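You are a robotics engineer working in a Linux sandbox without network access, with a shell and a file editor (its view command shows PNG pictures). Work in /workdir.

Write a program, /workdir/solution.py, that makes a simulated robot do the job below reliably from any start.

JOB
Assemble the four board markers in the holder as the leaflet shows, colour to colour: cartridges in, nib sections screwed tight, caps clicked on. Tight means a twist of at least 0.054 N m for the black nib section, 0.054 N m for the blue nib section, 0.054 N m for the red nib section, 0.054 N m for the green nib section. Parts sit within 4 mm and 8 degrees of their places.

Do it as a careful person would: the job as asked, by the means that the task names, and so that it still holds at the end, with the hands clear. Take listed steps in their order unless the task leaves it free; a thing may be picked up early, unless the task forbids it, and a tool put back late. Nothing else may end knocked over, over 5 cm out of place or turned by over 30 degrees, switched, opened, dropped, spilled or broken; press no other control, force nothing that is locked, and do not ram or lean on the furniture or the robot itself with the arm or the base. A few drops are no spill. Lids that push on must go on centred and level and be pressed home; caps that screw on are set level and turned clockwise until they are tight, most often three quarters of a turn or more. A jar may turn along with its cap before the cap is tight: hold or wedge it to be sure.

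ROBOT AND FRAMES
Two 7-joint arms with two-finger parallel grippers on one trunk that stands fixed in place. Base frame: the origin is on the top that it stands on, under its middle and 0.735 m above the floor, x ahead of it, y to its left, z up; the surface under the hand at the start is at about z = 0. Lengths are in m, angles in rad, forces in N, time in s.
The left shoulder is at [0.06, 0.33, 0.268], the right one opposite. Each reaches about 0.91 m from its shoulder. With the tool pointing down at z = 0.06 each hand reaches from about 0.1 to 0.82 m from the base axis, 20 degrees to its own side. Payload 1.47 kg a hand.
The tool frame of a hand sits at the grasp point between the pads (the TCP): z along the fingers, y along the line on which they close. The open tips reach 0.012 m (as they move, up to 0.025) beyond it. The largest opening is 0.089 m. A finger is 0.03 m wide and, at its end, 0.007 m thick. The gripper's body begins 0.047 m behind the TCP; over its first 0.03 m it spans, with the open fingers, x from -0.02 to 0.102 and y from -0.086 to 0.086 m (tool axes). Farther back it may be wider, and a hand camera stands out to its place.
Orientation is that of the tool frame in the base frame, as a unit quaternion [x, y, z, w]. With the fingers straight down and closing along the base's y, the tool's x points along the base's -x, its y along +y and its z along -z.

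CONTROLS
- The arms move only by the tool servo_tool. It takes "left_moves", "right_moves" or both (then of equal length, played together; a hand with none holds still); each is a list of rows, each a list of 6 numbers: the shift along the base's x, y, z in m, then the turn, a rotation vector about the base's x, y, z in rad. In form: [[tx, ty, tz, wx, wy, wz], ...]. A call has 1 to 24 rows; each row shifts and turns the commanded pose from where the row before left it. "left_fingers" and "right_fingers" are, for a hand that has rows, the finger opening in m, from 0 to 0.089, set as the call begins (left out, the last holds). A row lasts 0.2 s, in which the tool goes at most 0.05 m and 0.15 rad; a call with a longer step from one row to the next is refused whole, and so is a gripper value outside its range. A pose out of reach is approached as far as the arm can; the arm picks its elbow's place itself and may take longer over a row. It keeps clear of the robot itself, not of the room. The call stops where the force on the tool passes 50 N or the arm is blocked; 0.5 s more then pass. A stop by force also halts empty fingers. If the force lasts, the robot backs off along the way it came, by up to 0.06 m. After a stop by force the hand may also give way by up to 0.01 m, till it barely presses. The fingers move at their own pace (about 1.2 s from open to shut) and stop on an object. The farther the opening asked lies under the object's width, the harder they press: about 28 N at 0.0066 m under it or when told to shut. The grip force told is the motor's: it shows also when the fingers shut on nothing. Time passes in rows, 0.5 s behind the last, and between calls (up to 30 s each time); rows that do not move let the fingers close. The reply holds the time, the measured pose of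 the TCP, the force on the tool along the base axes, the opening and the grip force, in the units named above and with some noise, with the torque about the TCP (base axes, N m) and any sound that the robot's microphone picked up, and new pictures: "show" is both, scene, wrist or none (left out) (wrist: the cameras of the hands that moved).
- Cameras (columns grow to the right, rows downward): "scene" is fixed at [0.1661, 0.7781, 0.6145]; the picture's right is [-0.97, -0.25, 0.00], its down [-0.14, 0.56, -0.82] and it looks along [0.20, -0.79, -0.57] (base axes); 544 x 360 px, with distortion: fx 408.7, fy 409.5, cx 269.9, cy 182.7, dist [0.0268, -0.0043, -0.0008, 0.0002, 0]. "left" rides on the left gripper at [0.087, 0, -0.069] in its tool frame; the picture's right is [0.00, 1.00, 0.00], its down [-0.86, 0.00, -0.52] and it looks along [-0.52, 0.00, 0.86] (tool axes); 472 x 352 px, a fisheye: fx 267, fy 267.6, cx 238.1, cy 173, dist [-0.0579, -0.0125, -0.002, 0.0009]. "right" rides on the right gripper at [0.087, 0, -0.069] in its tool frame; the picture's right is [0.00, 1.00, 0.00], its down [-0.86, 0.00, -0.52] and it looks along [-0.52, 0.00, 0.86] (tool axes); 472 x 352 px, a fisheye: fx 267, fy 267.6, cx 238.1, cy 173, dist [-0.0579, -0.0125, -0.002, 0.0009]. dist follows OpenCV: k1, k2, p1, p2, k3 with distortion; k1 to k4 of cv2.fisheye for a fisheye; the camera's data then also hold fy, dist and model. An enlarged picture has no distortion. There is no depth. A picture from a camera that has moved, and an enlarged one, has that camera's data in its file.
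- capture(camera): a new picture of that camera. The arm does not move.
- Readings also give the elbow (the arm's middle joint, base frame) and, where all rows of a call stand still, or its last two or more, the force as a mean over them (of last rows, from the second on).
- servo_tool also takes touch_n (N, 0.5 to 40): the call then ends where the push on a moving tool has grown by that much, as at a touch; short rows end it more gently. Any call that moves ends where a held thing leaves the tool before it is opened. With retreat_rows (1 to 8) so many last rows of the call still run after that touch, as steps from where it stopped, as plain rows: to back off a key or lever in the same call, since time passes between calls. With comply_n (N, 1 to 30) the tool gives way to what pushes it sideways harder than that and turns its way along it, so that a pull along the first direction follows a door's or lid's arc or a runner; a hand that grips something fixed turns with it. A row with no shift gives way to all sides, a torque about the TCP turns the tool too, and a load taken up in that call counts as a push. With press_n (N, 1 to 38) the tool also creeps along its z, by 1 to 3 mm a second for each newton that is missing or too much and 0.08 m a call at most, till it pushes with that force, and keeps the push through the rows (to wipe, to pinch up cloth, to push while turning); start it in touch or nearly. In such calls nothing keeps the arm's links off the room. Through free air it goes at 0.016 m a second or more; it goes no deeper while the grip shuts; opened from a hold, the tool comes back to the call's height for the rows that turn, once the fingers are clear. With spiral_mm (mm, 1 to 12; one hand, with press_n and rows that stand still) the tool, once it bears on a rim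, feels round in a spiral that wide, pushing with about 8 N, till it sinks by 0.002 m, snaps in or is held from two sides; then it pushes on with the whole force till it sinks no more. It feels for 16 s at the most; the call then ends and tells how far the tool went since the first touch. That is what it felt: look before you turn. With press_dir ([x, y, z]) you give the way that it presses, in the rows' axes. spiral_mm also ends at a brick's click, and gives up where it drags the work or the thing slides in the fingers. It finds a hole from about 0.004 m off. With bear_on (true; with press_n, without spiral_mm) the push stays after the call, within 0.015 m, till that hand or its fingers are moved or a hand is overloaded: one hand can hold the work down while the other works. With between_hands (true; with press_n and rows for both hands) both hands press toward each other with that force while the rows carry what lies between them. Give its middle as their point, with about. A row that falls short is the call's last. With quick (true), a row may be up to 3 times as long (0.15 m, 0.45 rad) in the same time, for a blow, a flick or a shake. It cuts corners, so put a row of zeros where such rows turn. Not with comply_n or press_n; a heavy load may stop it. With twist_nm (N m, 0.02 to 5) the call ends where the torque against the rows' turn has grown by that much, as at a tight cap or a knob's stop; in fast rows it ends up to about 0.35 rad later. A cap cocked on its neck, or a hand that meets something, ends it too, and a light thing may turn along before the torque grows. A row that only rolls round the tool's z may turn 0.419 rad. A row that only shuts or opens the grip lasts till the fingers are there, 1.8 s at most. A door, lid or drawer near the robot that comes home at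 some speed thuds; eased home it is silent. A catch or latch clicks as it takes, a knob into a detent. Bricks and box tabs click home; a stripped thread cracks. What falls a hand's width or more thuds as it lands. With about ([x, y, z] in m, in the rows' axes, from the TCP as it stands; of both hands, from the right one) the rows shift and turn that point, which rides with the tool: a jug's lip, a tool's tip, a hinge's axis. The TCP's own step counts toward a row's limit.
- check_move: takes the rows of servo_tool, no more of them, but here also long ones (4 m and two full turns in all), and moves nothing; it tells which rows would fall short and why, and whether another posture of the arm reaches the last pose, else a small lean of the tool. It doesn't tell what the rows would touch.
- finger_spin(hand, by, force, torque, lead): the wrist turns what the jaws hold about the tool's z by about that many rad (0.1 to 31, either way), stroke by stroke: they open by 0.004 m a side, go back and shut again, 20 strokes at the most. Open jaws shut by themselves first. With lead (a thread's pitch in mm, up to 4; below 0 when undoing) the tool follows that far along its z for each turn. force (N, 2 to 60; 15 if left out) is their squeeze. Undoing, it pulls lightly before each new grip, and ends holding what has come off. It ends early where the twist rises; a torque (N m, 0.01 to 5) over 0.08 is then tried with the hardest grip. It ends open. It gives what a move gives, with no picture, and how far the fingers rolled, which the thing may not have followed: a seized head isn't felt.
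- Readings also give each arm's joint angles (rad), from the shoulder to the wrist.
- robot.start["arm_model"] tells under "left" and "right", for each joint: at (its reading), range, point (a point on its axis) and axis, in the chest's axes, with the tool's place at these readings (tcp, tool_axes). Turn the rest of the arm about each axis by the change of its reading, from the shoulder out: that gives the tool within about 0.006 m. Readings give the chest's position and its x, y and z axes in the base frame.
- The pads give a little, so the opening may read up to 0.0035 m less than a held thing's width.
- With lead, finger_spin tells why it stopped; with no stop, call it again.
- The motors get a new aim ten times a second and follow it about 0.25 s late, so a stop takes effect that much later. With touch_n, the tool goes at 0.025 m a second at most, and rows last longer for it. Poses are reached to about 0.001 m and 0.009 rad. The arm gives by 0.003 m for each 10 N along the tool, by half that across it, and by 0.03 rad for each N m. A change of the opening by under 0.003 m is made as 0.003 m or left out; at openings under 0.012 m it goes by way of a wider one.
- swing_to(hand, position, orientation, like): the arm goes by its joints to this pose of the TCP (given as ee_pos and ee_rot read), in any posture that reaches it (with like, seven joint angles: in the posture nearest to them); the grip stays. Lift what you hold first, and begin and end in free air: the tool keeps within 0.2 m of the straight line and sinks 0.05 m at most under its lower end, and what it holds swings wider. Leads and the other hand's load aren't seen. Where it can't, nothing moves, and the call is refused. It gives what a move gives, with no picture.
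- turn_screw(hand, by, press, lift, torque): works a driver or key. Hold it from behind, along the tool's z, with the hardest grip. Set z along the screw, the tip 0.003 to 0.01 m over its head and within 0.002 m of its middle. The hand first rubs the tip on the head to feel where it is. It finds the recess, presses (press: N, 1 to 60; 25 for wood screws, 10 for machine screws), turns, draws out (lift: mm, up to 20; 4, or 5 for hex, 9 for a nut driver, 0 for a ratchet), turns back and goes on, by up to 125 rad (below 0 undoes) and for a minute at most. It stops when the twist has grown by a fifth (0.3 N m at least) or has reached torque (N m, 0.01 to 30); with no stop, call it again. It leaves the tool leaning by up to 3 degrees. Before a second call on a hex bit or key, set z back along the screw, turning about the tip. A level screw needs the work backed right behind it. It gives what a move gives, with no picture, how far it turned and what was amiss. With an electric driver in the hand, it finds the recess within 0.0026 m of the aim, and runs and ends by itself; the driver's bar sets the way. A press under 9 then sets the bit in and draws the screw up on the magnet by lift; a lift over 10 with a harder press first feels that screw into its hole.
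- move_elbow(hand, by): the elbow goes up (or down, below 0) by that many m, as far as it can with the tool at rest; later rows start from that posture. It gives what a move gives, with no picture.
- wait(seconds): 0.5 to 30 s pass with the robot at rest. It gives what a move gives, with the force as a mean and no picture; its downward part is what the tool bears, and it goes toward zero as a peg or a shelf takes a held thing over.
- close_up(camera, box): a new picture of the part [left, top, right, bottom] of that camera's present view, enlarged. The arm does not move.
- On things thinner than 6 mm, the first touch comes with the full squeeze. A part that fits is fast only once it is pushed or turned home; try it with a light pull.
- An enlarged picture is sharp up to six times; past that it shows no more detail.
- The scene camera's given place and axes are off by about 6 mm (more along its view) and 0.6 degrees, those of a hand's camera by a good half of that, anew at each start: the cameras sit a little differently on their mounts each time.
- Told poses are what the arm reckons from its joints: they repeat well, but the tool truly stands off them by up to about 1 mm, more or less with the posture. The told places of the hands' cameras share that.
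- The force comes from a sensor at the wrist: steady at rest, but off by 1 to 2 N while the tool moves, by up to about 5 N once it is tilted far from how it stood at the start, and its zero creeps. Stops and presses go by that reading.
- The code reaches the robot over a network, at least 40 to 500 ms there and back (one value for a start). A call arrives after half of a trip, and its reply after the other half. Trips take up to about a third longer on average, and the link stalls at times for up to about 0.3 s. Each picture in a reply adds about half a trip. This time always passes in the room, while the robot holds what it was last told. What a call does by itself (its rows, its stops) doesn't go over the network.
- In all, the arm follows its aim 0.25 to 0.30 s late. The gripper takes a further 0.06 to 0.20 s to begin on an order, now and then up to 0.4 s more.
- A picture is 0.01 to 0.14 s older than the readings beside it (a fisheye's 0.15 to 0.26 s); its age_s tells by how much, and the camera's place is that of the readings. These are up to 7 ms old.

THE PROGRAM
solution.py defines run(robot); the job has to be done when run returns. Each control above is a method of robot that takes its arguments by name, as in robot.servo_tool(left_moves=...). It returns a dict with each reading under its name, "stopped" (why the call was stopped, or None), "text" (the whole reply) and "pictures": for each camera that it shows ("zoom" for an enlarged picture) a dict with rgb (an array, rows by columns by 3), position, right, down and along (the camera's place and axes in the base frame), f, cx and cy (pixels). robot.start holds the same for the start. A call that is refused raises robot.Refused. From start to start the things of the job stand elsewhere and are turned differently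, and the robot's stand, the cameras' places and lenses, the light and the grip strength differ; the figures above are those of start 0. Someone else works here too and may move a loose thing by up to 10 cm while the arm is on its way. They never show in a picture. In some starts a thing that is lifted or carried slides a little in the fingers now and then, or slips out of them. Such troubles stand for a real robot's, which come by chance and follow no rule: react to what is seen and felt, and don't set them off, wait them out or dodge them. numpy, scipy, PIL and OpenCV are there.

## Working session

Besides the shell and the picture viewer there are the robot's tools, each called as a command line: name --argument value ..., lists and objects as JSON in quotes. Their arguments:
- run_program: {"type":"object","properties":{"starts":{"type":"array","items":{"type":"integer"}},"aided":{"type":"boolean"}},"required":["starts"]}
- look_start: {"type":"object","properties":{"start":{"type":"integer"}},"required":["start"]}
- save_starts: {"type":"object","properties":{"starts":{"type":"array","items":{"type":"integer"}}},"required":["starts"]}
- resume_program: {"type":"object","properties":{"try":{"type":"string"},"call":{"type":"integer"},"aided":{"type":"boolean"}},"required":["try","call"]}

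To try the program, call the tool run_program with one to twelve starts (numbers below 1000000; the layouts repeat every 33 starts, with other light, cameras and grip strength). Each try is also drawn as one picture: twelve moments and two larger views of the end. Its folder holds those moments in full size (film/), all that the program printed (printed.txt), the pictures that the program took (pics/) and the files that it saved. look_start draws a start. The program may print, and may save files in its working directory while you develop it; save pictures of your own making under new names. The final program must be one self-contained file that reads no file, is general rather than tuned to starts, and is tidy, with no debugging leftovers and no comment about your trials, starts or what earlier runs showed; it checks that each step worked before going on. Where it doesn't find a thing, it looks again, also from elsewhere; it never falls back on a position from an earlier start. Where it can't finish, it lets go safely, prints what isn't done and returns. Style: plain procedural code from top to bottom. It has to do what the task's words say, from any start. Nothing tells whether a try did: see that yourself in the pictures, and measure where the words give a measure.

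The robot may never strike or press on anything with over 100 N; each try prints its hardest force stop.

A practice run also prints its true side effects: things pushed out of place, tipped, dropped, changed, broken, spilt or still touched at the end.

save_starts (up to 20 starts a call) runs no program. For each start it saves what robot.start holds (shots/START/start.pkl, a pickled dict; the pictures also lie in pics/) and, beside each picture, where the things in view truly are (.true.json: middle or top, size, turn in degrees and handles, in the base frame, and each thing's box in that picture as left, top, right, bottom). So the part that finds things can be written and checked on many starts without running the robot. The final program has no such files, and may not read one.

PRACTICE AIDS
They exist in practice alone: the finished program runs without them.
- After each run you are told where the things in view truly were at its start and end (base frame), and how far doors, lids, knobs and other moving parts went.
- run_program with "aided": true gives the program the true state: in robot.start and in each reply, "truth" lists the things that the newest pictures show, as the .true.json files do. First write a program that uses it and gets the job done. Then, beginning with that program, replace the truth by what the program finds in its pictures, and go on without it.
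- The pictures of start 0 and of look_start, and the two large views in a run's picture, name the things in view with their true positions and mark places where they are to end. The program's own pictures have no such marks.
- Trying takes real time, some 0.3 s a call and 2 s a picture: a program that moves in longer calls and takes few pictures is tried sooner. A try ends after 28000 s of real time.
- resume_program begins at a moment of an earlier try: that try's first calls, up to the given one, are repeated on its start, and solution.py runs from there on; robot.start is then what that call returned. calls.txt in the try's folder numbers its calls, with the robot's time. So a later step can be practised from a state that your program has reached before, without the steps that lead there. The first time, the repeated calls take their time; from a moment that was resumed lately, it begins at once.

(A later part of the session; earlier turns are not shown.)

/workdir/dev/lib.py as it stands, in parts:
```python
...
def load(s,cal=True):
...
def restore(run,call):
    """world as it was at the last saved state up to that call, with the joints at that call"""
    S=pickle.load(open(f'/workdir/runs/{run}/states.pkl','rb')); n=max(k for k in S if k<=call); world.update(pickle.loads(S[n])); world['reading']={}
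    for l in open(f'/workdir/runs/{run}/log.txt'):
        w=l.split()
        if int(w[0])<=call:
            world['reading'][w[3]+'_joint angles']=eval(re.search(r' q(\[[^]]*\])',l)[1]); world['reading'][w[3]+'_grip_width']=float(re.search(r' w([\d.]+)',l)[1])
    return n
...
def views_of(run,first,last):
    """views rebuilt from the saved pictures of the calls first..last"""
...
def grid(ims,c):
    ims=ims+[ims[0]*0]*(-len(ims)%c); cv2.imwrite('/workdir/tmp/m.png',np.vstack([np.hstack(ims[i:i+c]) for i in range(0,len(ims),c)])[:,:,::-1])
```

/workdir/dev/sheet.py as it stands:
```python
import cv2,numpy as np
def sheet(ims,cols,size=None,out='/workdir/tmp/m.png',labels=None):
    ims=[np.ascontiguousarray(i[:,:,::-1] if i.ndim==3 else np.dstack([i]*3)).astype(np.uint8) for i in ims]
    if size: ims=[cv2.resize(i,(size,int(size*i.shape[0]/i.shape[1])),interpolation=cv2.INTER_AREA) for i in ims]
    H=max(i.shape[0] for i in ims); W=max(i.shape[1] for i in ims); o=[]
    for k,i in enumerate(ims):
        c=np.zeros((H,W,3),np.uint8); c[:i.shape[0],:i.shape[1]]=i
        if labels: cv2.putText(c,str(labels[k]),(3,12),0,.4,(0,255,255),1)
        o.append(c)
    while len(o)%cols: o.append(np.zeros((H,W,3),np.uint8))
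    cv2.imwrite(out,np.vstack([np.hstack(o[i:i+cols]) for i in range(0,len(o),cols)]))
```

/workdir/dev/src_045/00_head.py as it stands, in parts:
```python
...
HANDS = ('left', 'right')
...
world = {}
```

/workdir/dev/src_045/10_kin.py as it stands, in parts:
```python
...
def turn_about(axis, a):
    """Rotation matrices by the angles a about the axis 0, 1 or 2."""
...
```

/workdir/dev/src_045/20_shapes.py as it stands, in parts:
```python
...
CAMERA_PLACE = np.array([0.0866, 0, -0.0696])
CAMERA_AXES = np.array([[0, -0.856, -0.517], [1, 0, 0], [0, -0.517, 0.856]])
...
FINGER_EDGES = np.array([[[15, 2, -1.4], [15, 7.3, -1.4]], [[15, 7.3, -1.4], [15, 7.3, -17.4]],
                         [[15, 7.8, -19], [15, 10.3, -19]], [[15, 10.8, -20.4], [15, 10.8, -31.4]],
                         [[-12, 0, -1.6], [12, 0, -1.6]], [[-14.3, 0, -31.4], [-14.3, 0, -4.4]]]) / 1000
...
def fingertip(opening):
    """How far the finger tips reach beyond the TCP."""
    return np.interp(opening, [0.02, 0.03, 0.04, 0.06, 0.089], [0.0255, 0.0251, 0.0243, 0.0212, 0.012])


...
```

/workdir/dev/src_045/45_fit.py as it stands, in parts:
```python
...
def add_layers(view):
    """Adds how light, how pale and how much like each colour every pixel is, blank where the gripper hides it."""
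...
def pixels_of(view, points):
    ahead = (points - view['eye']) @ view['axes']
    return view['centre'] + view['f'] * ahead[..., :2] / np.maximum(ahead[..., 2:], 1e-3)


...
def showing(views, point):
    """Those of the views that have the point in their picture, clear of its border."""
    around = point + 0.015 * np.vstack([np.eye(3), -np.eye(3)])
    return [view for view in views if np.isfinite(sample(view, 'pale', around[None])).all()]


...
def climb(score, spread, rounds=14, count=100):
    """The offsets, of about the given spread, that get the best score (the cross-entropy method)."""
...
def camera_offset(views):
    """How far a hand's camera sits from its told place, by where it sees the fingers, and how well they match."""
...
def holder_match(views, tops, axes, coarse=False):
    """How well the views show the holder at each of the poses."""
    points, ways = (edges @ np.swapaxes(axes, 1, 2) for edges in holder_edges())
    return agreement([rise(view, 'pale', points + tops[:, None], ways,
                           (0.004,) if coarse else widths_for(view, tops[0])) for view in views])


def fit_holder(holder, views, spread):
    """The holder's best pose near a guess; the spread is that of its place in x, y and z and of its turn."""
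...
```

```bash
cd /workdir && export OMP_NUM_THREADS=1 OPENBLAS_NUM_THREADS=1 && cat > tmp/c3.py <<'E'
exec(open('/workdir/dev/lib.py').read())
run='046_start109'; restore(run,374)
def relens(V,off,T=np.eye(3)):
    return [dict(v,eye=v['p']+v['R']@T@(CAMERA_PLACE+off),axes=v['R']@T@CAMERA_AXES) for v in V]
F=views_of(run,0,24); print([(v['n'],v['hand'],v['opening']) for v in F])
F=[add_layers(dict(v,masked=False)) for v in relens(F,np.zeros(3))]
ims=[]
for h in HANDS:
    vs=[v for v in F if v['hand']==h]
    for seed in range(3):
        world['chance']=np.random.default_rng(seed); off,m=camera_offset(vs); print(h,off*1e3,m)
    for v in vs:
        tip,inner=fingertip(v['opening']),v['opening']/2
        im=cv2.resize(((v['rgb']/255.)**.6*255).astype('uint8'),None,fx=1,fy=1)
        for s in (1,-1):
            for e in (FINGER_EDGES+[0,inner,tip])*[1,s,1]:
                a=pixels_of(v,(e-off)@v['R'].T+v['p']).round().astype(int)
                cv2.line(im,tuple(a[0].tolist()),tuple(a[1].tolist()),(255,255,0),1)
        print(im.shape); ims.append(cv2.resize(im,(500,500)))
grid(ims,2)
E
python3 tmp/c3.py; sed -n 1,30p runs/046_start109/log.txt | cut -c1-220
```

```text
[(9, 'right', 0.0403), (13, 'right', 0.0403), (19, 'left', 0.04), (24, 'left', 0.04)]
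left [ 3.8217 -0.2058 -4.8051] 0.8041918719256366
left [ 3.8321 -0.2025 -4.8099] 0.8038992351955837
left [ 3.8272 -0.2053 -4.8085] 0.8041486033686884
(472, 472, 3)
(472, 472, 3)
right [ 0.1878 -1.8823 -1.1105] 0.8558418132640697
right [ 0.1921 -1.8842 -1.1149] 0.8558345724035192
right [ 0.1956 -1.8816 -1.1235] 0.8559316175955313
(472, 472, 3)
(472, 472, 3)
1 0.9 servo_tool left 1x(0.0 0.0 1.0)[0. 0. 0.] {} -> (350.7 536.3 365.9) F[-0.1, 0.0, 0.2] T-0.01 w0.089 q[-0.92, -0.41, 0.24, 2.04, 0.09, 1.51, 2.43]  
2 1.9 servo_tool right 1x(0.0 0.0 4.3)[0. 0. 0.] {} -> (462.7 -0.2 339.8) F[-0.1, -0.1, 0.1] T0.0 w0.089 q[0.55, 0.15, 0.16, 1.54, -0.02, 1.45, -2.44]  
3 3.7 servo_tool right 1x(0.0 0.0 0.0)[0. 0. 0.] {'right_fingers': 0.04} -> (462.8 -0.1 339.9) F[-0.1, -0.1, 0.2] T0.0 w0.0403 q[0.55, 0.15, 0.16, 1.54, -0.02, 1.45, -2.44]  
4 5.7 swing_to left {} -> (304.7 535.2 396.4) F[0.1, 0.2, 0.1] T0.0 w0.089 q[-0.89, -0.5, 0.14, 2.02, 0.05, 1.62, 1.63]  
5 7.6 swing_to left {} -> (257.0 528.0 423.6) F[0.0, 0.1, 0.0] T0.0 w0.089 q[-0.88, -0.6, 0.06, 2.01, 0.02, 1.73, 0.82]  
6 9.5 swing_to left {} -> (207.7 515.8 445.4) F[0.2, 0.1, 0.0] T0.0 w0.089 q[-0.87, -0.7, -0.02, 2.0, -0.01, 1.84, 0.01]  
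7 11.8 swing_to right {} -> (181.8 -30.3 309.9) F[0.1, 0.0, 0.2] T0.0 w0.0403 q[0.95, -0.24, 0.14, 2.03, 0.12, 1.69, -2.04]  
8 13.1 wait right {'seconds': 0.6} -> (181.7 -30.3 309.9) F[-0.1, 0.0, 0.2] T0.0 w0.0403 q[0.95, -0.24, 0.14, 2.03, 0.12, 1.69, -2.04]  
10 16.5 swing_to right {} -> (312.4 -78.8 301.9) F[-0.2, -0.3, 0.0] T-0.01 w0.0403 q[0.56, -0.4, 0.1, 2.22, 0.2, 1.35, -0.94]  
11 18.7 swing_to right {} -> (418.8 -200.5 310.7) F[0.0, -0.1, 0.3] T0.0 w0.0403 q[0.14, -0.58, 0.09, 2.42, 0.29, 1.01, 0.13]  
12 20.1 wait right {'seconds': 0.6} -> (418.7 -200.2 310.6) F[0.0, 0.1, 0.4] T0.0 w0.0403 q[0.14, -0.58, 0.09, 2.42, 0.29, 1.01, 0.13]  
14 22.6 servo_tool left 1x(0.0 0.0 0.0)[0. 0. 0.] {'left_fingers': 0.04} -> (207.5 515.6 445.5) F[0.1, 0.3, 0.0] T0.0 w0.04 q[-0.87, -0.7, -0.02, 2.0, -0.01, 1.84, 0.02]  
15 24.6 swing_to right {} -> (297.0 -329.6 445.7) F[-0.8, -0.3, 0.4] T0.01 w0.0403 q[0.0, -0.7, 0.0, 2.0, 0.0, 1.84, 0.0]  
16 26.6 swing_to left {} -> (334.7 418.8 381.2) F[-0.1, -0.1, 0.1] T-0.01 w0.04 q[-0.26, -0.63, 0.01, 2.16, -0.08, 1.6, 0.74]  
17 28.4 swing_to left {} -> (370.4 237.2 312.3) F[0.2, -0.1, 0.3] T0.0 w0.04 q[0.39, -0.55, 0.01, 2.32, -0.16, 1.36, 1.48]  
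18 29.7 wait right {'seconds': 0.6} -> (296.9 -329.7 445.6) F[0.0, -0.1, 0.2] T0.01 w0.0403 q[0.0, -0.7, 0.0, 2.0, -0.0, 1.84, 0.0]  
20 32.1 swing_to left {} -> (345.6 147.2 310.2) F[-0.3, 0.7, -0.2] T0.0 w0.04 q[0.57, -0.51, 0.03, 2.29, -0.04, 1.32, 0.6]  
21 34.1 swing_to left {} -> (297.5 63.5 310.2) F[-0.2, 0.6, 0.1] T0.0 w0.04 q[0.81, -0.46, 0.0, 2.26, 0.05, 1.29, -0.25]  
22 36.0 swing_to left {} -> (229.1 -7.1 311.9) F[0.0, 0.6, 0.0] T0.01 w0.04 q[1.02, -0.41, 0.0, 2.23, 0.15, 1.26, -1.12]  
23 37.4 wait right {'seconds': 0.6} -> (296.9 -329.6 445.6) F[0.1, 0.0, 0.1] T0.01 w0.0403 q[0.0, -0.7, 0.0, 2.0, -0.0, 1.84, 0.0]  
25 39.6 swing_to left {} -> (287.0 28.1 361.0) F[-0.3, 0.6, 0.4] T-0.01 w0.04 q[0.97, -0.68, 0.03, 2.4, -0.15, 1.01, -1.06]  
26 40.9 wait right {'seconds': 0.6} -> (296.9 -329.7 445.6) F[0.0, 0.0, 0.2] T0.01 w0.0403 q[0.0, -0.7, 0.0, 2.0, -0.0, 1.84, 0.0]  
28 43.3 swing_to left {} -> (427.5 105.4 372.9) F[-0.3, 0.8, -0.6] T0.03 w0.04 q[0.45, -0.29, -0.12, 2.02, 0.44, 1.31, -1.89]  
29 44.6 wait right {'seconds': 0.6} -> (297.0 -329.6 445.6) F[-0.1, -0.1, 0.1] T0.01 w0.0403 q[0.0, -0.7, 0.0, 2.0, -0.0, 1.84, 0.0]  
31 47.1 swing_to left {} -> (399.3 31.4 369.2) F[-0.5, 0.5, -0.1] T0.02 w0.04 q[0.86, -0.2, -0.18, 1.89, 0.1, 1.31, -0.95]  
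32 49.1 swing_to left {} -> (360.0 -55.0 388.6) F[-0.3, 0.3, 0.4] T0.0 w0.04 q[1.19, -0.11, -0.17, 1.76, -0.23, 1.32, -0.01]  
33 50.5 wait right {'seconds': 0.6} -> (296.9 -329.7 445.6) F[0.1, -0.1, 0.3] T0.01 w0.0403 q[0.0, -0.7, 0.0, 2.0, -0.0, 1.84, 0.0]  
35 52.5 swing_to left {} -> (290.5 -65.2 372.9) F[0.0, 0.2, -0.5] T0.01 w0.04 q[0.79, 0.08, 0.12, 1.53, 0.23, 1.7, -0.13]  
36 53.9 wait right {'seconds': 0.6} -> (296.9 -329.6 445.6) F[0.1, -0.1, 0.2] T0.01 w0.0403 q[0.0, -0.7, 0.0, 2.0, -0.0, 1.84, 0.0]  
38 56.6 swing_to left {} -> (64.5 66.7 372.5) F[-0.5, 0.6, -0.1] T0.0 w0.04 q[1.9, -0.95, -0.1, 2.42, -0.28, 1.45, -1.29]  
```

View /workdir/tmp/m.png

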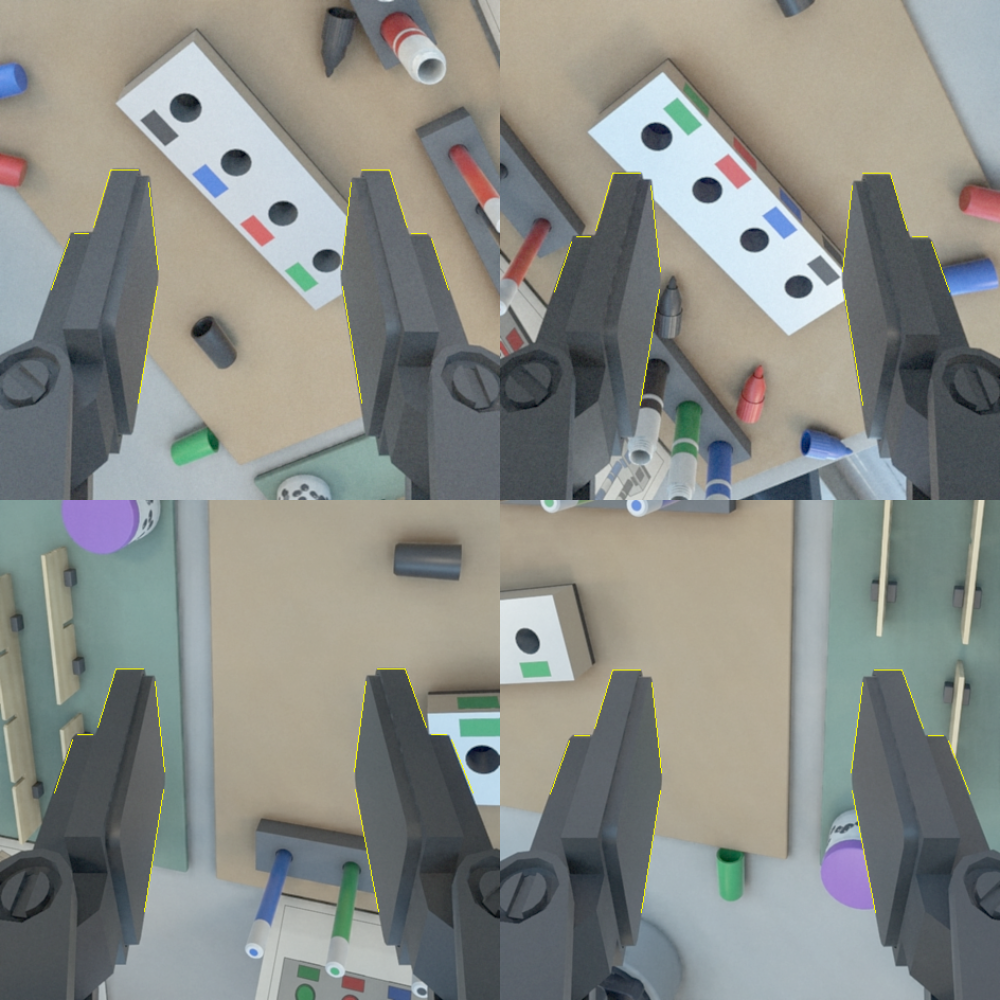

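```bash
cd /workdir && export OMP_NUM_THREADS=1 OPENBLAS_NUM_THREADS=1 && cat > tmp/c4.py <<'E'
exec(open('/workdir/dev/lib.py').read())
run='046_start109'; restore(run,374)
def relens(V,off,T=np.eye(3),k=1):
    return [dict(v,eye=v['p']+v['R']@(CAMERA_PLACE+off),axes=v['R']@T@CAMERA_AXES,f=v['f']*k) for v in V]
V=views_of(run,25,101)
true=dict(world['holder'],top=np.array([.311,.115,.040]))
near=showing(relens(V,np.zeros(3)),true['top'])
print([(v['n'],v['hand']) for v in near])
# per-view shift of the holder: fit x,y,yaw in each view singly, z true
off=np.array([3.8,-.2,-4.8])/1e3
for v in relens(near,off):
    best=None
    for seed in range(3):
        world['chance']=np.random.default_rng(seed)
        def poses(o): return true['top']+o[:,:3], turn_about(2,o[:,3])@true['axes']
        o=climb(lambda o: holder_match([v],*poses(o),coarse=True),np.array([.006,.006,0.000001,.02]),14,200)
        t,a=poses(o[None]); g=fit_holder(dict(true,top=t[0],axes=a[0]),[v],(.001,.001,.003,.005))
        if best is None or g['match']>best['match']: best=g
    d=best['top']-true['top']; dist=np.linalg.norm(true['top']-v['eye'])
    c=d@v['axes']; ray=(true['top']-v['eye'])@v['axes']
    ang=(c[:2]-ray[:2]/ray[2]*c[2])/ray[2]
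    print(v['n'],v['hand'],'m%.2f'%best['match'],'d',(d*1e3).round(1),'dist %.3f'%dist,'ray',(ray[:2]/ray[2]).round(2),'ang mrad',(ang*1e3).round(1),'yaw',round(Rotation.from_matrix(best['axes']@true['axes'].T).as_rotvec()[2]*1e3,1))
E
python3 tmp/c4.py; cat runs/046_start109/pics/*_zoom.json | head -c 900; ls runs/046_start109/pics | head
```

```text
[(27, 'left'), (40, 'left'), (48, 'left'), (53, 'left'), (62, 'left'), (65, 'left'), (69, 'left'), (93, 'left'), (97, 'left'), (101, 'left')]
27 left m0.87 d [4.7 5.1 2.5] dist 0.430 ray [ 0.39 -0.05] ang mrad [-7.8 17.1] yaw -23.9
40 left m0.89 d [7.2 0.1 4.6] dist 0.525 ray [0.26 0.07] ang mrad [-2.7 16.3] yaw -20.0
48 left m0.87 d [2.3 2.5 0.2] dist 0.400 ray [ 0.36 -0.67] ang mrad [-7.1 -8.4] yaw -23.0
53 left m0.88 d [ 2.7 -1.1  6.1] dist 0.561 ray [ 0.28 -0.56] ang mrad [  5.6 -15. ] yaw -20.9
62 left m0.87 d [-3.9  3.9 -5.8] dist 0.514 ray [-0.37 -0.14] ang mrad [ -2.4 -16.2] yaw -22.8
65 left m0.91 d [-0.4  7.3 -3.6] dist 0.427 ray [-0.39 -0.06] ang mrad [  4.6 -20. ] yaw -22.8
69 left m0.88 d [3.3 4.3 3.3] dist 0.398 ray [0.3  0.04] ang mrad [-12.8  -8.5] yaw -23.3
93 left m0.93 d [ 0.2  4.3 -0.7] dist 0.368 ray [-0.   -0.26] ang mrad [ -5.6 -10.5] yaw -22.7
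97 left m0.96 d [1.  3.  1.6] dist 0.366 ray [ 0.01 -0.27] ang mrad [-6.7  7.5] yaw -23.3
101 left m0.94 d [3.1 5.1 1.9] dist 0.366 ray [-0.01 -0.27] ang mrad [14.3 10.7] yaw -27.1
{"position": [0.1131, -0.0081, 0.3941], "right": [-0.0026, 0.9661, -0.258], "down": [0.952, 0.0814, 0.2951], "along": [0.3061, -0.2448, -0.92], "f": 584.3, "cx": 236.1, "cy": 93.8, "age_s": 0.167}{"position": [0.4865, -0.2239, 0.3948], "right": [-0.0009, -0.9644, -0.2647], "down": [-0.9535, -0.0789, 0.2908], "along": [-0.3014, 0.2526, -0.9194], "f": 584.3, "cx": 233.0, "cy": 94.8, "age_s": 0.186}{"position": [0.4081, 0.3029, 0.3958], "right": [0.8658, -0.5003, -0.0004], "down": [-0.4645, -0.8043, 0.3708], "along": [-0.1858, -0.3209, -0.9287], "f": 588.1, "cx": 234.6, "cy": 91.6, "age_s": 0.16}{"position": [0.1925, -0.0708, 0.3955], "right": [-0.8657, 0.5005, 0.004], "down": [0.4661, 0.8031, 0.3713], "along": [0.1826, 0.3232, -0.9286], "f": 585.8, "cx": 236.1, "cy": 95.0, "age_s": 0.155}{"position": [0.2183, -0.0272, 0.4287], "right": [-0.7828, 0.4547, -0.4248], "down": [0.2682, 0.8625, 0000_left.json
000_left.png
000_right.json
000_right.png
000_scene.json
000_scene.png
011_zoom.json
011_zoom.png
016_zoom.json
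016_zoom.png
```

```bash
cd /workdir && export OMP_NUM_THREADS=1 OPENBLAS_NUM_THREADS=1 && ls shots 2>/dev/null | tr '\n' ' '; cat dev/trace.py | head -60; cat runs/046_start109/pics/000_left.json; echo; cat start0/pics/000_left.json
```

```text
0 1 10 11 12 13 14 15 16 17 18 19 2 20 21 22 23 24 25 26 27 28 29 3 30 31 32 4 5 6 7 8 9 # ---- development tracing (not part of the final program)
import pickle, time, traceback, base64, zlib
np.set_printoptions(precision=4, suppress=True, linewidth=200)
_T = dict(n=0, truth={}, t=0, depth=0, tiles=[], log=[], t0=time.time(), last=None)
_TN = {'barrel': 'barrel', 'cartridge': 'ink cartridge', 'nib': 'nib section', 'cap': 'marker cap'}
def _say(*a):
    with open('trace.txt', 'a') as f: print(f"{_T['n']}" + ' ' * min(_T['depth'], 2), *a, file=f)
def _mm(v): return '(' + ' '.join(f'{x*1e3:.1f}' for x in v) + ')'
class _Proxy:
    def __init__(s, r): s.r = r; s.start = r.start; s.Refused = r.Refused
    def __getattr__(s, k):
        def f(**a):
            try: r = getattr(s.r, k)(**a)
            except s.Refused as e:
                _T['n'] += 1; _say('REFUSED', k, a.get('hand'), np.round(a.get('like', []), 2).tolist(), str(e)[:200]); raise
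            _T['n'] += 1; _T['t'] = r.get('t', _T['t'])
            if k == 'close_up': _T['truth'] = {t['name']: t for t in r.get('truth', [])}
            ex = [l for l in r['text'].split('\n') if l and not l.startswith(('left_', 'right_', 'chest', 't:', 'left joints', 'right joints', 'stopped in row', 'stops so far'))] if k != 'close_up' else []
            h = a.get('hand') or ('left' if 'left_moves' in a else 'right')
            if k != 'close_up':
                rows = a.get(h + '_moves')
                _T['log'].append(f"{_T['n']} {_T['t']:.1f} {k} {h} " + (f"{len(rows)}x{_mm(np.sum(rows, 0)[:3])}{np.sum(rows, 0)[3:].round(2)} " if rows else '')
                    + str({x: y for x, y in a.items() if 'moves' not in x and x not in ('hand', 'position', 'orientation', 'like')})
                    + f" -> {_mm(r[h + '_ee_pos'])} F{r[h + '_ft_force']} T{r[h + '_wrist_torque'][2]} w{r[h + '_grip_width']} q{np.round(r[h + '_joint angles'], 2).tolist()} {r['stopped'] or ''} {ex or ''}")
            if r.get('stopped') and 'touch_n' not in a and 'twist_nm' not in a and 'spiral_mm' not in a or ex or 'spiral_mm' in a: _say('  !', k[:5], (r['stopped'] or '').replace('stopped in row 4 (left hand): ', '')[:(14 if 'spiral_mm' in a else 110)], ' | '.join(ex).replace('the left tool went since the first touch:', 'went')[:200])
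            return r
        return f
def _err(part):
    t = _T['truth'].get(part['colour'] + ' ' + _TN[part['kind']])
    return f"err{_mm(middle_of(part) - t['centre'])} tilt{t['tilt']}" if t else ''
def _tile(view, parts, label):
    im = ((view['rgb'] / 255.) ** .75 * 255).astype('uint8').copy()
    for part in parts:
        sh = SHAPES[part['kind']]
        P, _ = part_edges(sum(sh.get('held' if 'width' in part else 'seated' if 'sunk' in part else 'edges', sh['edges']).values(), []), view['eye'], part['base'][None], part['axis'][None])
        for a in pixels_of(view, P[0]): cv2.circle(im, tuple(np.clip(a, -999, 999).round().astype(int).tolist()), 1, (255, 255, 0), -1)
    im = cv2.resize(im, (320, 320), interpolation=cv2.INTER_AREA); cv2.putText(im, f"{_T['n']} {label}", (3, 14), 0, .45, (255, 0, 255), 1)
    _T['tiles'].append(im)
def _wrap(name, before=None, after=None):
    f = globals()[name]
    def g(*a, **k):
        if before: before(*a, **k)
        _T['depth'] += 1
        try: r = f(*a, **k)
        finally: _T['depth'] -= 1
        if after: after(r, *a, **k)
        return r
    globals()[name] = g
def _state():
    return {k: v for k, v in world.items() if k not in ('robot', 'reading')}
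def _check(*a):
    _T.setdefault('states', {})[_T['n']] = pickle.dumps(_state())
def _st(P):
    l = P['load']; return f"{P['hand']} b{np.degrees(np.arctan2(l['axis'][0], -l['axis'][2])):.0f}{'E' if l['axis'][1] else ''} open+{(P['opening'] - l['width']) * 1e3:.0f} roll{P['R'][2, 1]:.1f} grip{l['cost']:.1f} cost{P['cost']:.1f}"
_fp = fit_part
def fit_part(*a, **k):
    _T['last'] = _fp(*a, **k); _T['views'] = a[1]; return _T['last']
def _keep(tag): _T.setdefault('kept', []).append((_T['n'], tag, _T['last'], [{k: v for k, v in w.items() if k not in COLOURS + ('light', 'pale', 'r', 'g', 'b')} for w in _T['views']], _T['truth']))
_wrap('calibrate', after=lambda r, h: _say('calibrate', h, r, _mm(world['lens'][h]['eye'] - CAMERA_PLACE)))
_wrap('take_stock', after=lambda r: _say('stock', r, 'holder', world.get('holder', {}).get('match'), 'missing', [n for n in itertools.product(KINDS, COLOURS) if n not in world['parts']], [round(float(p['match']), 2) for p in world['parts'].values()]))
{"position": [0.2647, 0.5368, 0.4359], "right": [0.0042, 1.0, 0.0042], "down": [0.8596, -0.0057, 0.5109], "along": [0.5109, 0.0014, -0.8596], "f": 267.0, "cx": 238.1, "cy": 173.0, "fy": 267.6, "dist": [-0.0579, -0.0125, -0.002, 0.0009], "model": "fisheye", "age_s": 0.171}
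{"position": [0.2634, 0.3041, 0.4098], "right": [-0.0001, 1.0, 0.0009], "down": [0.8555, -0.0004, 0.5179], "along": [0.518, 0.0008, -0.8555], "f": 267.0, "cx": 238.1, "cy": 173.0, "fy": 267.6, "dist": [-0.0579, -0.0125, -0.002, 0.0009], "model": "fisheye", "age_s": 0.234}
```

save_starts --starts '[109]'

```text
shots/109: start.pkl, pics/000_scene.true.json, pics/000_right.true.json, pics/000_left.true.json
```

```bash
cd /workdir && export OMP_NUM_THREADS=1 OPENBLAS_NUM_THREADS=1 && python3 - <<'E'
import json,glob
for f in glob.glob('shots/109/pics/*true.json')[:3]:
    j=json.load(open(f)); L=j if isinstance(j,list) else j.get('things',j)
    for t in L:
        if 'holder' in t['name']: print(f,t)
exec(open('/workdir/dev/lib.py').read())
restore('046_start109',374); h=world['holder']; print(h['top'],np.degrees(np.arctan2(h['axes'][1,0],h['axes'][0,0])))
import pickle
s=pickle.load(open('shots/109/start.pkl','rb'))
for k,v in s.items():
    if k not in('pictures','text','arm_model'): print(k,v)
E
```

```text
shots/109/pics/000_scene.true.json {'name': 'marker holder', 'centre': [0.311, 0.115, 0.024], 'size': [0.21, 0.064, 0.032], 'yaw': -80.0, 'tilt': 0, 'foot_top_z': [0.008, 0.04], 'box': [223, 189, 267, 259]}
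shots/109/pics/000_right.true.json {'name': 'marker holder', 'centre': [0.311, 0.115, 0.024], 'size': [0.21, 0.064, 0.032], 'yaw': -80.0, 'tilt': 0, 'foot_top_z': [0.008, 0.04], 'box': [244, -43, 404, 43]}
shots/109/pics/000_left.true.json {'name': 'marker holder', 'centre': [0.311, 0.115, 0.024], 'size': [0.21, 0.064, 0.032], 'yaw': -80.0, 'tilt': 0, 'foot_top_z': [0.008, 0.04], 'box': [-1, 49, 81, 120]}
[0.3127 0.118  0.0455] -79.72678003395741
stopped None
t 0.0
left_ee_pos [0.3506, 0.536, 0.3651]
left_ee_rot [0.002, 1.0, 0.002, -0.004]
left_ft_force [0.0, 0.0, 0.0]
left_wrist_torque [0.0, 0.0, 0.0]
left_grip_width 0.089
left_grasp_force 0.1
left_joint angles [-0.916, -0.414, 0.236, 2.039, 0.086, 1.51, 2.431]
left_elbow [0.027, 0.2661, 0.557]
right_ee_pos [0.4627, -0.0004, 0.3358]
right_ee_rot [0.0, 1.0, 0.0, 0.001]
right_ft_force [0.0, 0.0, 0.0]
right_wrist_torque [0.0, 0.0, 0.0]
right_grip_width 0.089
right_grasp_force 0.0
right_joint angles [0.546, 0.148, 0.155, 1.555, -0.023, 1.438, -2.438]
right_elbow [0.1362, -0.2739, 0.5501]
chest position [-0.0, -0.0002, 0.2678]
chest axes [[1.0, -0.0002, 0.0], [0.0002, 1.0, 0.0], [0.0, 0.0, 1.0]]
```

```bash
cd /workdir && export OMP_NUM_THREADS=1 OPENBLAS_NUM_THREADS=1 && cat > tmp/c5.py <<'E'
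exec(open('/workdir/dev/lib.py').read())
from scipy.optimize import least_squares
run=sys.argv[1]; S=pickle.load(open(f'/workdir/runs/{run}/states.pkl','rb')); restore(run,min(S))
def relens(V,off,T=np.eye(3),k=1):
    return [dict(v,eye=v['p']+v['R']@(CAMERA_PLACE+off),axes=v['R']@T@CAMERA_AXES,f=v['f']*k) for v in V]
tr=open(f'/workdir/runs/{run}/trace.txt').read(); m=re.search(r'(\d+) calibrate left True \(([^)]*)',tr); n0=int(m[1]); off=np.array(m[2].split(),float)/1e3
n1=int(re.search(r'(\d+) +confirm',tr)[1])-9
V=[v for v in views_of(run,n0+1,n1) if v['hand']=='left']
true=world['holder']
near=showing(relens(V,off),true['top'])
# measured pixels of the holder's corners, view by view
C=np.array([[x,y,0] for x in (-.08,0,.08) for y in(-.025,.025)]); obs=[]
for v in near:
    best=None
    for seed in range(2):
        world['chance']=np.random.default_rng(seed)
        def poses(o): return true['top']+o[:,:3], turn_about(2,o[:,3])@true['axes']
        o=climb(lambda o: holder_match([v],*poses(o),coarse=True),np.array([.006,.006,0.000001,.02]),14,200)
        t,a=poses(o[None]); g=fit_holder(dict(true,top=t[0],axes=a[0]),[v],(.001,.001,.004,.005))
        if best is None or g['match']>best['match']: best=g
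    P=C@best['axes'].T+best['top']; u=pixels_of(v,P); ok=((u>0)&(u<v['rgb'].shape[1::-1])).all(1)
    if best['match']>.7: obs.append((v,u,ok))
def res(x,free):
    y=np.zeros(11); y[free]=x
    out=[]
    for v,u,ok in obs:
        w=relens([v],off+y[:3]/1e3,Rotation.from_rotvec(y[3:6]/1e3).as_matrix(),1+y[6]/1e3)[0]
        P=C@(turn_about(2,y[10]/1e3)@true['axes']).T+true['top']+y[7:10]/1e3
        out.append(((pixels_of(w,P)-u)/v['f']*1e3)[ok].ravel())
    return np.concatenate(out)
print('off',off*1e3,'top',true['top'],len(obs))
for name,free in (('turn',[3,4,5,7,8,9,10]),('turn+off',[0,1,2,3,4,5,7,8,9,10]),('turn+f',[3,4,5,6,7,8,9,10]),('all',list(range(11)))):
    r=least_squares(res,np.zeros(len(free)),args=(free,)); y=np.zeros(11); y[free]=r.x
    print(name,'rms mrad %.2f'%np.sqrt((r.fun**2).mean()),'off',(off*1e3+y[:3]).round(1),'turn',y[3:6].round(1),'f',y[6].round(1),'top',(true['top']*1e3+y[7:10]).round(1),'yaw',y[10].round(1))
    if name in('turn','all'):
        i=0
        for v,u,ok in obs:
            k=ok.sum()*2; print('   ',v['n'],r.fun[i:i+k].reshape(-1,2).mean(0).round(1),end=''); i+=k
        print()
E
python3 tmp/c5.py 046_start109; python3 tmp/c5.py 044_start66;  python3 tmp/c5.py 042_start76
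```

```text
off [ 3.8 -0.2 -4.8] top [0.3127 0.118  0.0455] 10
turn rms mrad 3.23 off [ 3.8 -0.2 -4.8] turn [  8.1  -6.6 -24.1] f 0.0 top [312.7 119.   46.4] yaw 0.2
    27 [-0.6  1.3]    40 [ 1.1 -4.4]    48 [2.5 0.6]    53 [-1.3 -0.1]    62 [1.5 3. ]    65 [1.1 1.2]    69 [-8.1  4.4]    93 [5.  0.8]    97 [-2.1  0.5]    101 [-1.4 -4.3]
turn+off rms mrad 3.22 off [ 3.4 -0.1 -5.6] turn [  8.5  -5.5 -24.2] f 0.0 top [312.7 118.9  46.8] yaw 0.4
turn+f rms mrad 3.23 off [ 3.8 -0.2 -4.8] turn [  8.1  -6.8 -24.1] f -0.4 top [312.7 119.   46.5] yaw 0.2
all rms mrad 3.12 off [  6.4  -0.3 -11.6] turn [  8.   -3.8 -24.3] f 18.6 top [312.9 118.9  46.2] yaw 0.7
    27 [-1.   0.7]    40 [ 2.  -3.8]    48 [1.8 2.4]    53 [-0.8 -0.9]    62 [0.7 2.7]    65 [1.3 0.9]    69 [-7.7  3.7]    93 [5.7 0.7]    97 [-2.5  0.2]    101 [-1.7 -4.3]
off [ 4.5 -0.  -5.4] top [ 0.3448 -0.0371  0.04  ] 9
turn rms mrad 1.75 off [ 4.5  0.  -5.4] turn [-5.6  0.9 10.3] f 0.0 top [345.2 -36.7  40. ] yaw -2.0
    27 [ 1.6 -0.9]    30 [0.9 1.3]    34 [1.8 2.1]    37 [-3.5 -1.2]    41 [0.3 1.6]    63 [-1.3  3.2]    96 [ 0.4 -1.3]    100 [-0.4 -1.2]    104 [-1.  -0.9]
turn+off rms mrad 0.39 off [ 6.4 -0.1 -8.8] turn [-5.1 -2.6  9.3] f 0.0 top [345.2 -36.5  41.5] yaw -1.0
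turn+f rms mrad 0.56 off [ 4.5  0.  -5.4] turn [-5.  -2.9  9.1] f -10.3 top [345.1 -36.6  41.6] yaw -1.1
all rms mrad 0.39 off [ 6.5 -0.  -9. ] turn [-5.  -2.6  9.3] f 0.7 top [345.2 -36.5  41.5] yaw -1.0
    27 [-0.4 -0.4]    30 [ 0.1 -0. ]    34 [0.3 0.9]    37 [ 0. -0.]    41 [-0.1 -0.5]    63 [0.1 0.2]    96 [ 0.3 -0.5]    100 [-0.   0.1]    104 [-0.2  0.1]
off [ 3.3  3.2 -7.3] top [0.3109 0.1155 0.0403] 10
turn rms mrad 0.75 off [ 3.3  3.2 -7.3] turn [-1.  -3.1  6. ] f 0.0 top [310.8 116.5  41.1] yaw 0.0
    27 [0.6 0.9]    50 [ 0.9 -0.2]    55 [ 0.  -0.6]    59 [0.6 0.7]    62 [-1.1 -0. ]    65 [-0.8  0.4]    69 [0.9 0.8]    93 [-0.1 -1.2]    97 [-0.2 -0.2]    101 [-0.2  0.3]
turn+off rms mrad 0.44 off [ 3.6  3.2 -8.4] turn [-1.  -3.3  6.1] f 0.0 top [310.7 116.4  41.5] yaw 0.0
turn+f rms mrad 0.44 off [ 3.3  3.2 -7.3] turn [-1.  -4.1  6.1] f -3.0 top [310.7 116.4  41.5] yaw -0.0
all rms mrad 0.43 off [ 3.1  3.1 -7.6] turn [-1.2 -3.5  6. ] f -2.7 top [310.7 116.4  41.6] yaw 0.1
    27 [-0.4  0.2]    50 [ 0.5 -0.1]    55 [-0.5  0.5]    59 [ 0.6 -0.2]    62 [-0.5  0.1]    65 [0.3 0.2]    69 [ 0.3 -0.1]    93 [-0.  -0.7]    97 [ 0.2 -0. ]    101 [-0.3  0.3]
```

```bash
cd /workdir && grep -E "in hand|== |target|lower_in|stands|TAKE|take " runs/046_start109/trace.txt | cut -c1-120 | head -110; echo; grep -E "in hand" runs/042_start76/trace.txt | cut -c1-120
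```

```text
374 == barrel black
374  take left b-15 open+16 roll0.0 grip2.8 cost9.1
380  TAKE gone
400  take left b-15 open+16 roll0.0 grip2.8 cost8.8
425  in hand 0.69/0.62 nom (0.0 -0.6 -0.3) turn 0.000 true-nom(tool)(2.6 1.7 -1.1) tilt0
425  target holder 0.57 (2.9 -0.7 0.0)
428  lower_in (-5.8 -0.2 -5.5)
432  stands 0.47 err(3.5 0.9 5.0) tilt0
432 == barrel blue
432  take left b-0 open+16 roll0.0 grip2.5 cost8.4
455  in hand 0.73/0.67 nom (-0.6 -0.4 0.5) turn -0.003 true-nom(tool)(2.7 0.4 -0.2) tilt1
455  target holder 0.63 None
475  in hand 0.72/0.68 nom (-0.5 -0.2 0.5) turn -0.002 true-nom(tool)(2.5 0.3 -0.2) tilt1
475  target holder 0.62 None
478  lower_in (-0.8 -0.5 -5.3)
482  stands 0.49 err(0.9 0.7 5.0) tilt0
482 == barrel red
482  take left b-0 open+16 roll0.0 grip2.5 cost8.1
507  in hand 0.69/0.60 nom (-1.1 0.0 0.7) turn -0.004 true-nom(tool)(2.4 -0.2 0.0) tilt0
507  target holder 0.67 None
525  in hand 0.68/0.61 nom (-0.7 -0.0 0.2) turn -0.004 true-nom(tool)(1.1 0.8 -0.2) tilt1
525  target holder 0.52 (0.1 -2.1 0.0)
528  lower_in (-3.1 -0.1 -5.5)
554  stands 0.43 err(0.6 2.3 5.0) tilt0
554 == barrel green
554  take left b-0 open+16 roll0.0 grip2.5 cost8.1
577  in hand 0.72/0.61 nom (-1.2 -0.0 0.7) turn -0.004 true-nom(tool)(1.4 -0.1 -0.1) tilt0
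577  target holder 0.66 None
597  in hand 0.72/0.65 nom (-1.0 -0.1 0.6) turn -0.005 true-nom(tool)(1.5 0.3 0.0) tilt0
597  target holder 0.65 None
600  lower_in (-2.6 -2.7 -5.5)
623  stands 0.41 err(1.9 0.5 5.0) tilt0
623 == cartridge black
623  take left b-0 open+16 roll0.0 grip2.5 cost8.8
641  in hand 0.41/0.37 nom (-0.4 -0.3 0.4) turn -0.000 true-nom(tool)(3.2 -1.1 0.1) tilt1
641  target 0.51 err(0.9 1.9 4.4) tilt0 (-1.6 -1.0 0.0)
644  lower_in (0.7 -0.2 -10.0)
648  stands 0.96 err(-0.9 0.9 5.0) tilt0
648 == cartridge blue
648  take left b-0 open+16 roll0.0 grip2.5 cost8.5
667  in hand 0.56/0.51 nom (-0.8 -0.0 0.5) turn -0.004 true-nom(tool)(2.1 -1.1 0.1) tilt1
667  target 0.45 err(0.5 1.8 4.3) tilt0 (-1.7 -0.8 0.0)
670  lower_in (0.5 0.2 -10.5)
692  stands 0.96 err(0.5 2.8 5.0) tilt0
692 == cartridge red
692  take left b-0 open+16 roll0.0 grip2.5 cost8.2
712  in hand 0.45/0.36 nom (1.9 -0.4 -1.7) turn 0.006 true-nom(tool)(1.1 -0.4 3.2) tilt2
712  target 0.40 err(0.4 1.1 3.8) tilt0 None
730  in hand 0.44/0.37 nom (1.5 -0.2 -0.7) turn 0.006 true-nom(tool)(1.5 -0.5 3.2) tilt2
730  target 0.42 err(0.4 0.7 3.7) tilt0 None
735  lower_in (-2.9 -1.1 -1.8)
757  stands 0.95 err(1.0 4.7 5.0) tilt0
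757 == cartridge green
757  take left b-0 open+16 roll0.0 grip2.5 cost8.3
763  TAKE gone
784  take left b-0 open+16 roll0.0 grip2.5 cost8.3
803  in hand 0.44/0.33 nom (-2.2 -0.3 2.7) turn -0.005 true-nom(tool)(0.4 0.6 0.7) tilt1
803  target 0.37 err(2.6 1.5 5.2) tilt0 (-0.9 -2.2 0.0)
808  lower_in (-3.2 -0.5 -4.2)
812  stands 0.94 err(2.8 1.0 5.0) tilt0
812 == nib black
854  take left b-75 open+3 roll-0.0 grip3.9 cost13.5
881  in hand 0.95/0.73 nom (-0.8 0.0 1.0) turn 0.025 true-nom(tool)(-1.8 1.0 2.6) tilt3
881  target 0.35 err(1.1 4.5 2.5) tilt0 (-1.5 0.8 0.0)
883  lower_in (0.9 0.0 -6.0)
1012 == nib blue
1012  take left b-60 open+16 roll-0.0 grip2.8 cost10.1
1041  in hand 0.87/0.49 nom (-0.7 0.5 1.0) turn 0.028 true-nom(tool)(-0.7 1.7 1.8) tilt2
1041  target 0.34 err(2.9 3.5 3.7) tilt0 (-0.2 0.4 0.0)
1045  lower_in (0.6 -1.1 -4.6)
1164 == nib red
1164  take left b-75 open+6 roll-0.0 grip2.9 cost12.0
1171  TAKE gone
1195  take left b-75 open+10 roll-0.0 grip2.9 cost12.2
1202  TAKE gone
1261  take left b-75 open+10 roll-0.0 grip2.8 cost11.4
1268  TAKE gone
1292  take left b-75 open+16 roll-0.0 grip3.1 cost13.3
1298  TAKE gone
1358  take left b-120 open+6 roll0.3 grip4.3 cost7.4
1415  take left b-60 open+16 roll0.0 grip2.8 cost11.2
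1440  in hand 0.92/0.69 nom (-1.0 0.1 0.1) turn 0.034 true-nom(tool)(-0.7 0.5 0.2) tilt1
1440  target 0.30 err(3.8 4.6 3.4) tilt0 None
1460  in hand 0.92/0.71 nom (-0.8 0.1 0.0) turn 0.036 true-nom(tool)(-0.0 1.1 0.2) tilt1
1460  target 0.29 err(3.7 6.2 4.3) tilt0 None
1483  lower_in (-0.7 -2.0 -2.4)
1543  take left b-105 open+16 roll-0.0 grip2.8 cost4.4
1599  take left b-60 open+16 roll-0.0 grip2.8 cost11.1
1627  in hand 0.92/0.45 nom (-0.5 0.1 -0.1) turn 0.151 true-nom(tool)(-0.8 0.5 3.1) tilt9
1627  target 0.30 err(3.5 5.0 4.0) tilt0 (-0.2 0.4 0.0)
1646  lower_in (-0.4 -1.9 -6.0)
1774 == nib green
1997  take left b-60 open+6 roll0.3 grip4.2 cost17.2
2026  in hand 0.82/0.51 nom (0.3 -0.3 0.6) turn 0.008 true-nom(tool)(2.4 0.5 0.4) tilt3
2026  target 0.32 err(5.8 1.2 14.1) tilt0 None
2047  in hand 0.83/0.52 nom (0.4 -0.3 0.6) turn 0.006 true-nom(tool)(2.5 0.3 0.5) tilt3
2047  target 0.31 err(5.3 0.9 14.0) tilt0 None
2049  lower_in (0.3 -0.4 -4.9)
2173 == cap black
2173  take left b-90 open+16 roll0.0 grip2.5 cost9.6
2198  in hand 0.70/0.27 FIT (0.2 -0.2 -3.5) turn 0.161 true-nom(tool)(-4.0 1.1 5.9) tilt3
2198  target 0.81 err(-2.4 -0.8 2.5) tilt0 None
2238  take left b-75 open+16 roll0.0 grip2.5 cost9.1
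2265  in hand 0.86/0.33 nom (1.6 0.0 0.8) turn -0.030 true-nom(tool)(2.8 0.8 -0.7) tilt2
2265  target 0.82 err(-0.9 1.9 1.2) tilt0 (-0.6 0.6 0.0)
2267  lower_in (-0.2 0.1 3.0)
2303 == cap blue
2303  take left b-75 open+16 roll0.0 grip2.9 cost13.4
2310  TAKE gone
2336  take left b-45 open+10 roll-0.3 grip2.9 cost11.8

319  in hand 0.68/0.60 nom (-0.7 -0.4 0.4) turn -0.001 true-nom(tool)(1.7 0.4 -0.2) tilt0
348  in hand 0.68/0.39 nom (-1.6 -0.5 0.0) turn -0.002 true-nom(tool)(-0.8 0.8 -0.1) tilt0
373  in hand 0.69/0.37 nom (-1.4 -0.2 -0.1) turn -0.003 true-nom(tool)(-0.8 0.4 0.0) tilt0
403  in hand 0.66/0.53 nom (-0.7 -0.1 -0.1) turn -0.003 true-nom(tool)(-0.7 0.0 -0.3) tilt0
432  in hand 0.42/0.41 nom (-0.2 0.1 -0.1) turn -0.001 true-nom(tool)(0.6 0.9 -0.2) tilt0
462  in hand 0.53/0.48 nom (-0.3 -0.2 -0.5) turn -0.001 true-nom(tool)(-0.2 -0.1 0.4) tilt0
490  in hand 0.41/0.37 nom (-0.2 0.0 -0.5) turn -0.002 true-nom(tool)(-0.8 0.4 0.2) tilt0
515  in hand 0.38/0.31 nom (-1.1 -0.3 0.4) turn -0.004 true-nom(tool)(-0.5 0.8 -0.1) tilt0
585  in hand 0.95/0.90 nom (-0.2 -0.2 -0.0) turn 0.019 true-nom(tool)(-0.2 -0.3 0.3) tilt0
743  in hand 0.81/0.60 nom (0.2 -0.5 0.2) turn 0.029 true-nom(tool)(0.0 -0.1 1.0) tilt0
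901  in hand 0.87/0.81 nom (-0.6 -0.1 0.3) turn 0.028 true-nom(tool)(-0.6 -0.7 0.2) tilt0
1060  in hand 0.87/0.55 nom (-0.9 -0.5 0.3) turn 0.007 true-nom(tool)(-0.9 -0.4 -0.7) tilt1
1218  in hand 0.76/0.60 nom (-1.0 -0.3 0.5) turn -0.011 true-nom(tool)(-1.1 0.7 -0.5) tilt1
1459  in hand 0.68/0.38 nom (1.0 -0.1 0.7) turn -0.016 true-nom(tool)(0.7 0.7 -0.5) tilt1
1527  in hand 0.73/0.45 nom (1.6 0.1 -0.7) turn 0.136 true-nom(tool)(-1.0 -0.0 0.8) tilt1
1593  in hand 0.74/0.42 nom (-0.2 -0.2 1.2) turn 0.056 None
```

```bash
cd /workdir && cat src/10_kin.py | head -70
```

```text
# ---------------------------------------------------------------- geometry and arm kinematics
SHOULDER = {'left': np.array([0.06, 0.33, 0.268]), 'right': np.array([0.06, -0.33, 0.268])}
SIGN = {'left': np.array([-1, 1, -1, 1, -1, 1, -1.0]), 'right': np.ones(7)}
Q_LO = np.array([-3.0, -1.9, -3.0, 0.5, -3.0, -1.3, -2.9])
Q_HI = np.array([3.0, 1.9, 3.0, 3.1, 3.0, 3.0, 2.9])
PARKED = {'left': np.array([-0.9, -0.7, 0, 2.0, 0, 1.84, 0]), 'right': np.array([0, -0.7, 0, 2.0, 0, 1.84, 0])}
UPPER = np.array([0.0525, 0, 0.293])
FORE = np.array([-0.0775, 0, 0.3425])
WRIST = np.array([-0.076, 0, 0.247])
TOOL0 = np.diag([-1.0, -1.0, 1.0])


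def unit(v):
    v = np.asarray(v, float)
    return v / np.maximum(np.linalg.norm(v, axis=-1, keepdims=True), 1e-12)


def heading(azimuth):
    return np.array([np.cos(azimuth), np.sin(azimuth), 0.0])


def frame(z, x):
    """Axes (as columns) with the given z, and x as near as it can be to the given one."""
    z = unit(z)
    y = np.cross(z, x)
    y = unit(y if np.linalg.norm(y) > 1e-6 else np.cross(z, np.roll(x, 1)))
    return np.column_stack([np.cross(y, z), y, z])


def turn_about(axis, a):
    """Rotation matrices by the angles a about the axis 0, 1 or 2."""
    a = np.asarray(a, float)
    i, j = (axis + 1) % 3, (axis + 2) % 3
    m = np.zeros(a.shape + (3, 3))
    m[..., axis, axis] = 1
    m[..., i, i] = m[..., j, j] = np.cos(a)
    m[..., j, i] = np.sin(a)
    m[..., i, j] = -np.sin(a)
    return m


def turn_between(a, b):
    """The shortest rotation that takes the direction a to b."""
    axis = np.cross(a, b)
    return Rotation.from_rotvec(unit(axis) * np.arctan2(np.linalg.norm(axis), np.dot(a, b))).as_matrix()


def angle_between(a, b):
    return np.arccos(np.clip((unit(a) * unit(b)).sum(-1), -1, 1))


def forward(hand, q):
    """Elbow, wrist, tool pose and joint axes for the postures q (n by 7)."""
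    q = np.atleast_2d(q) * SIGN[hand]
    links = [turn_about(2, q[:, 0])]
    for i in range(1, 7):
        links.append(links[-1] @ turn_about(2 - i % 2, q[:, i]))
    elbow = SHOULDER[hand] + links[2] @ UPPER
    wrist = elbow + links[3] @ FORE
    return dict(elbow=elbow, forearm=elbow + links[3] @ (FORE * [1, 0, 0.25]), wrist=wrist,
                p=wrist + links[5] @ WRIST, R=links[6] @ TOOL0,
                axes=np.stack([m[:, :, 2 - i % 2] * SIGN[hand][i] for i, m in enumerate(links)], 1))


def inverse(hand, p, R):
    """Postures within the joints' ranges that reach the pose, for a range of angles of the last joint."""
    q7 = np.linspace(-2.8, 2.8, 81)
    r6 = R @ TOOL0 @ turn_about(2, -q7)
    w = p - r6 @ WRIST - SHOULDER[hand]
    la, lb = np.linalg.norm(UPPER), np.linalg.norm(FORE)
```

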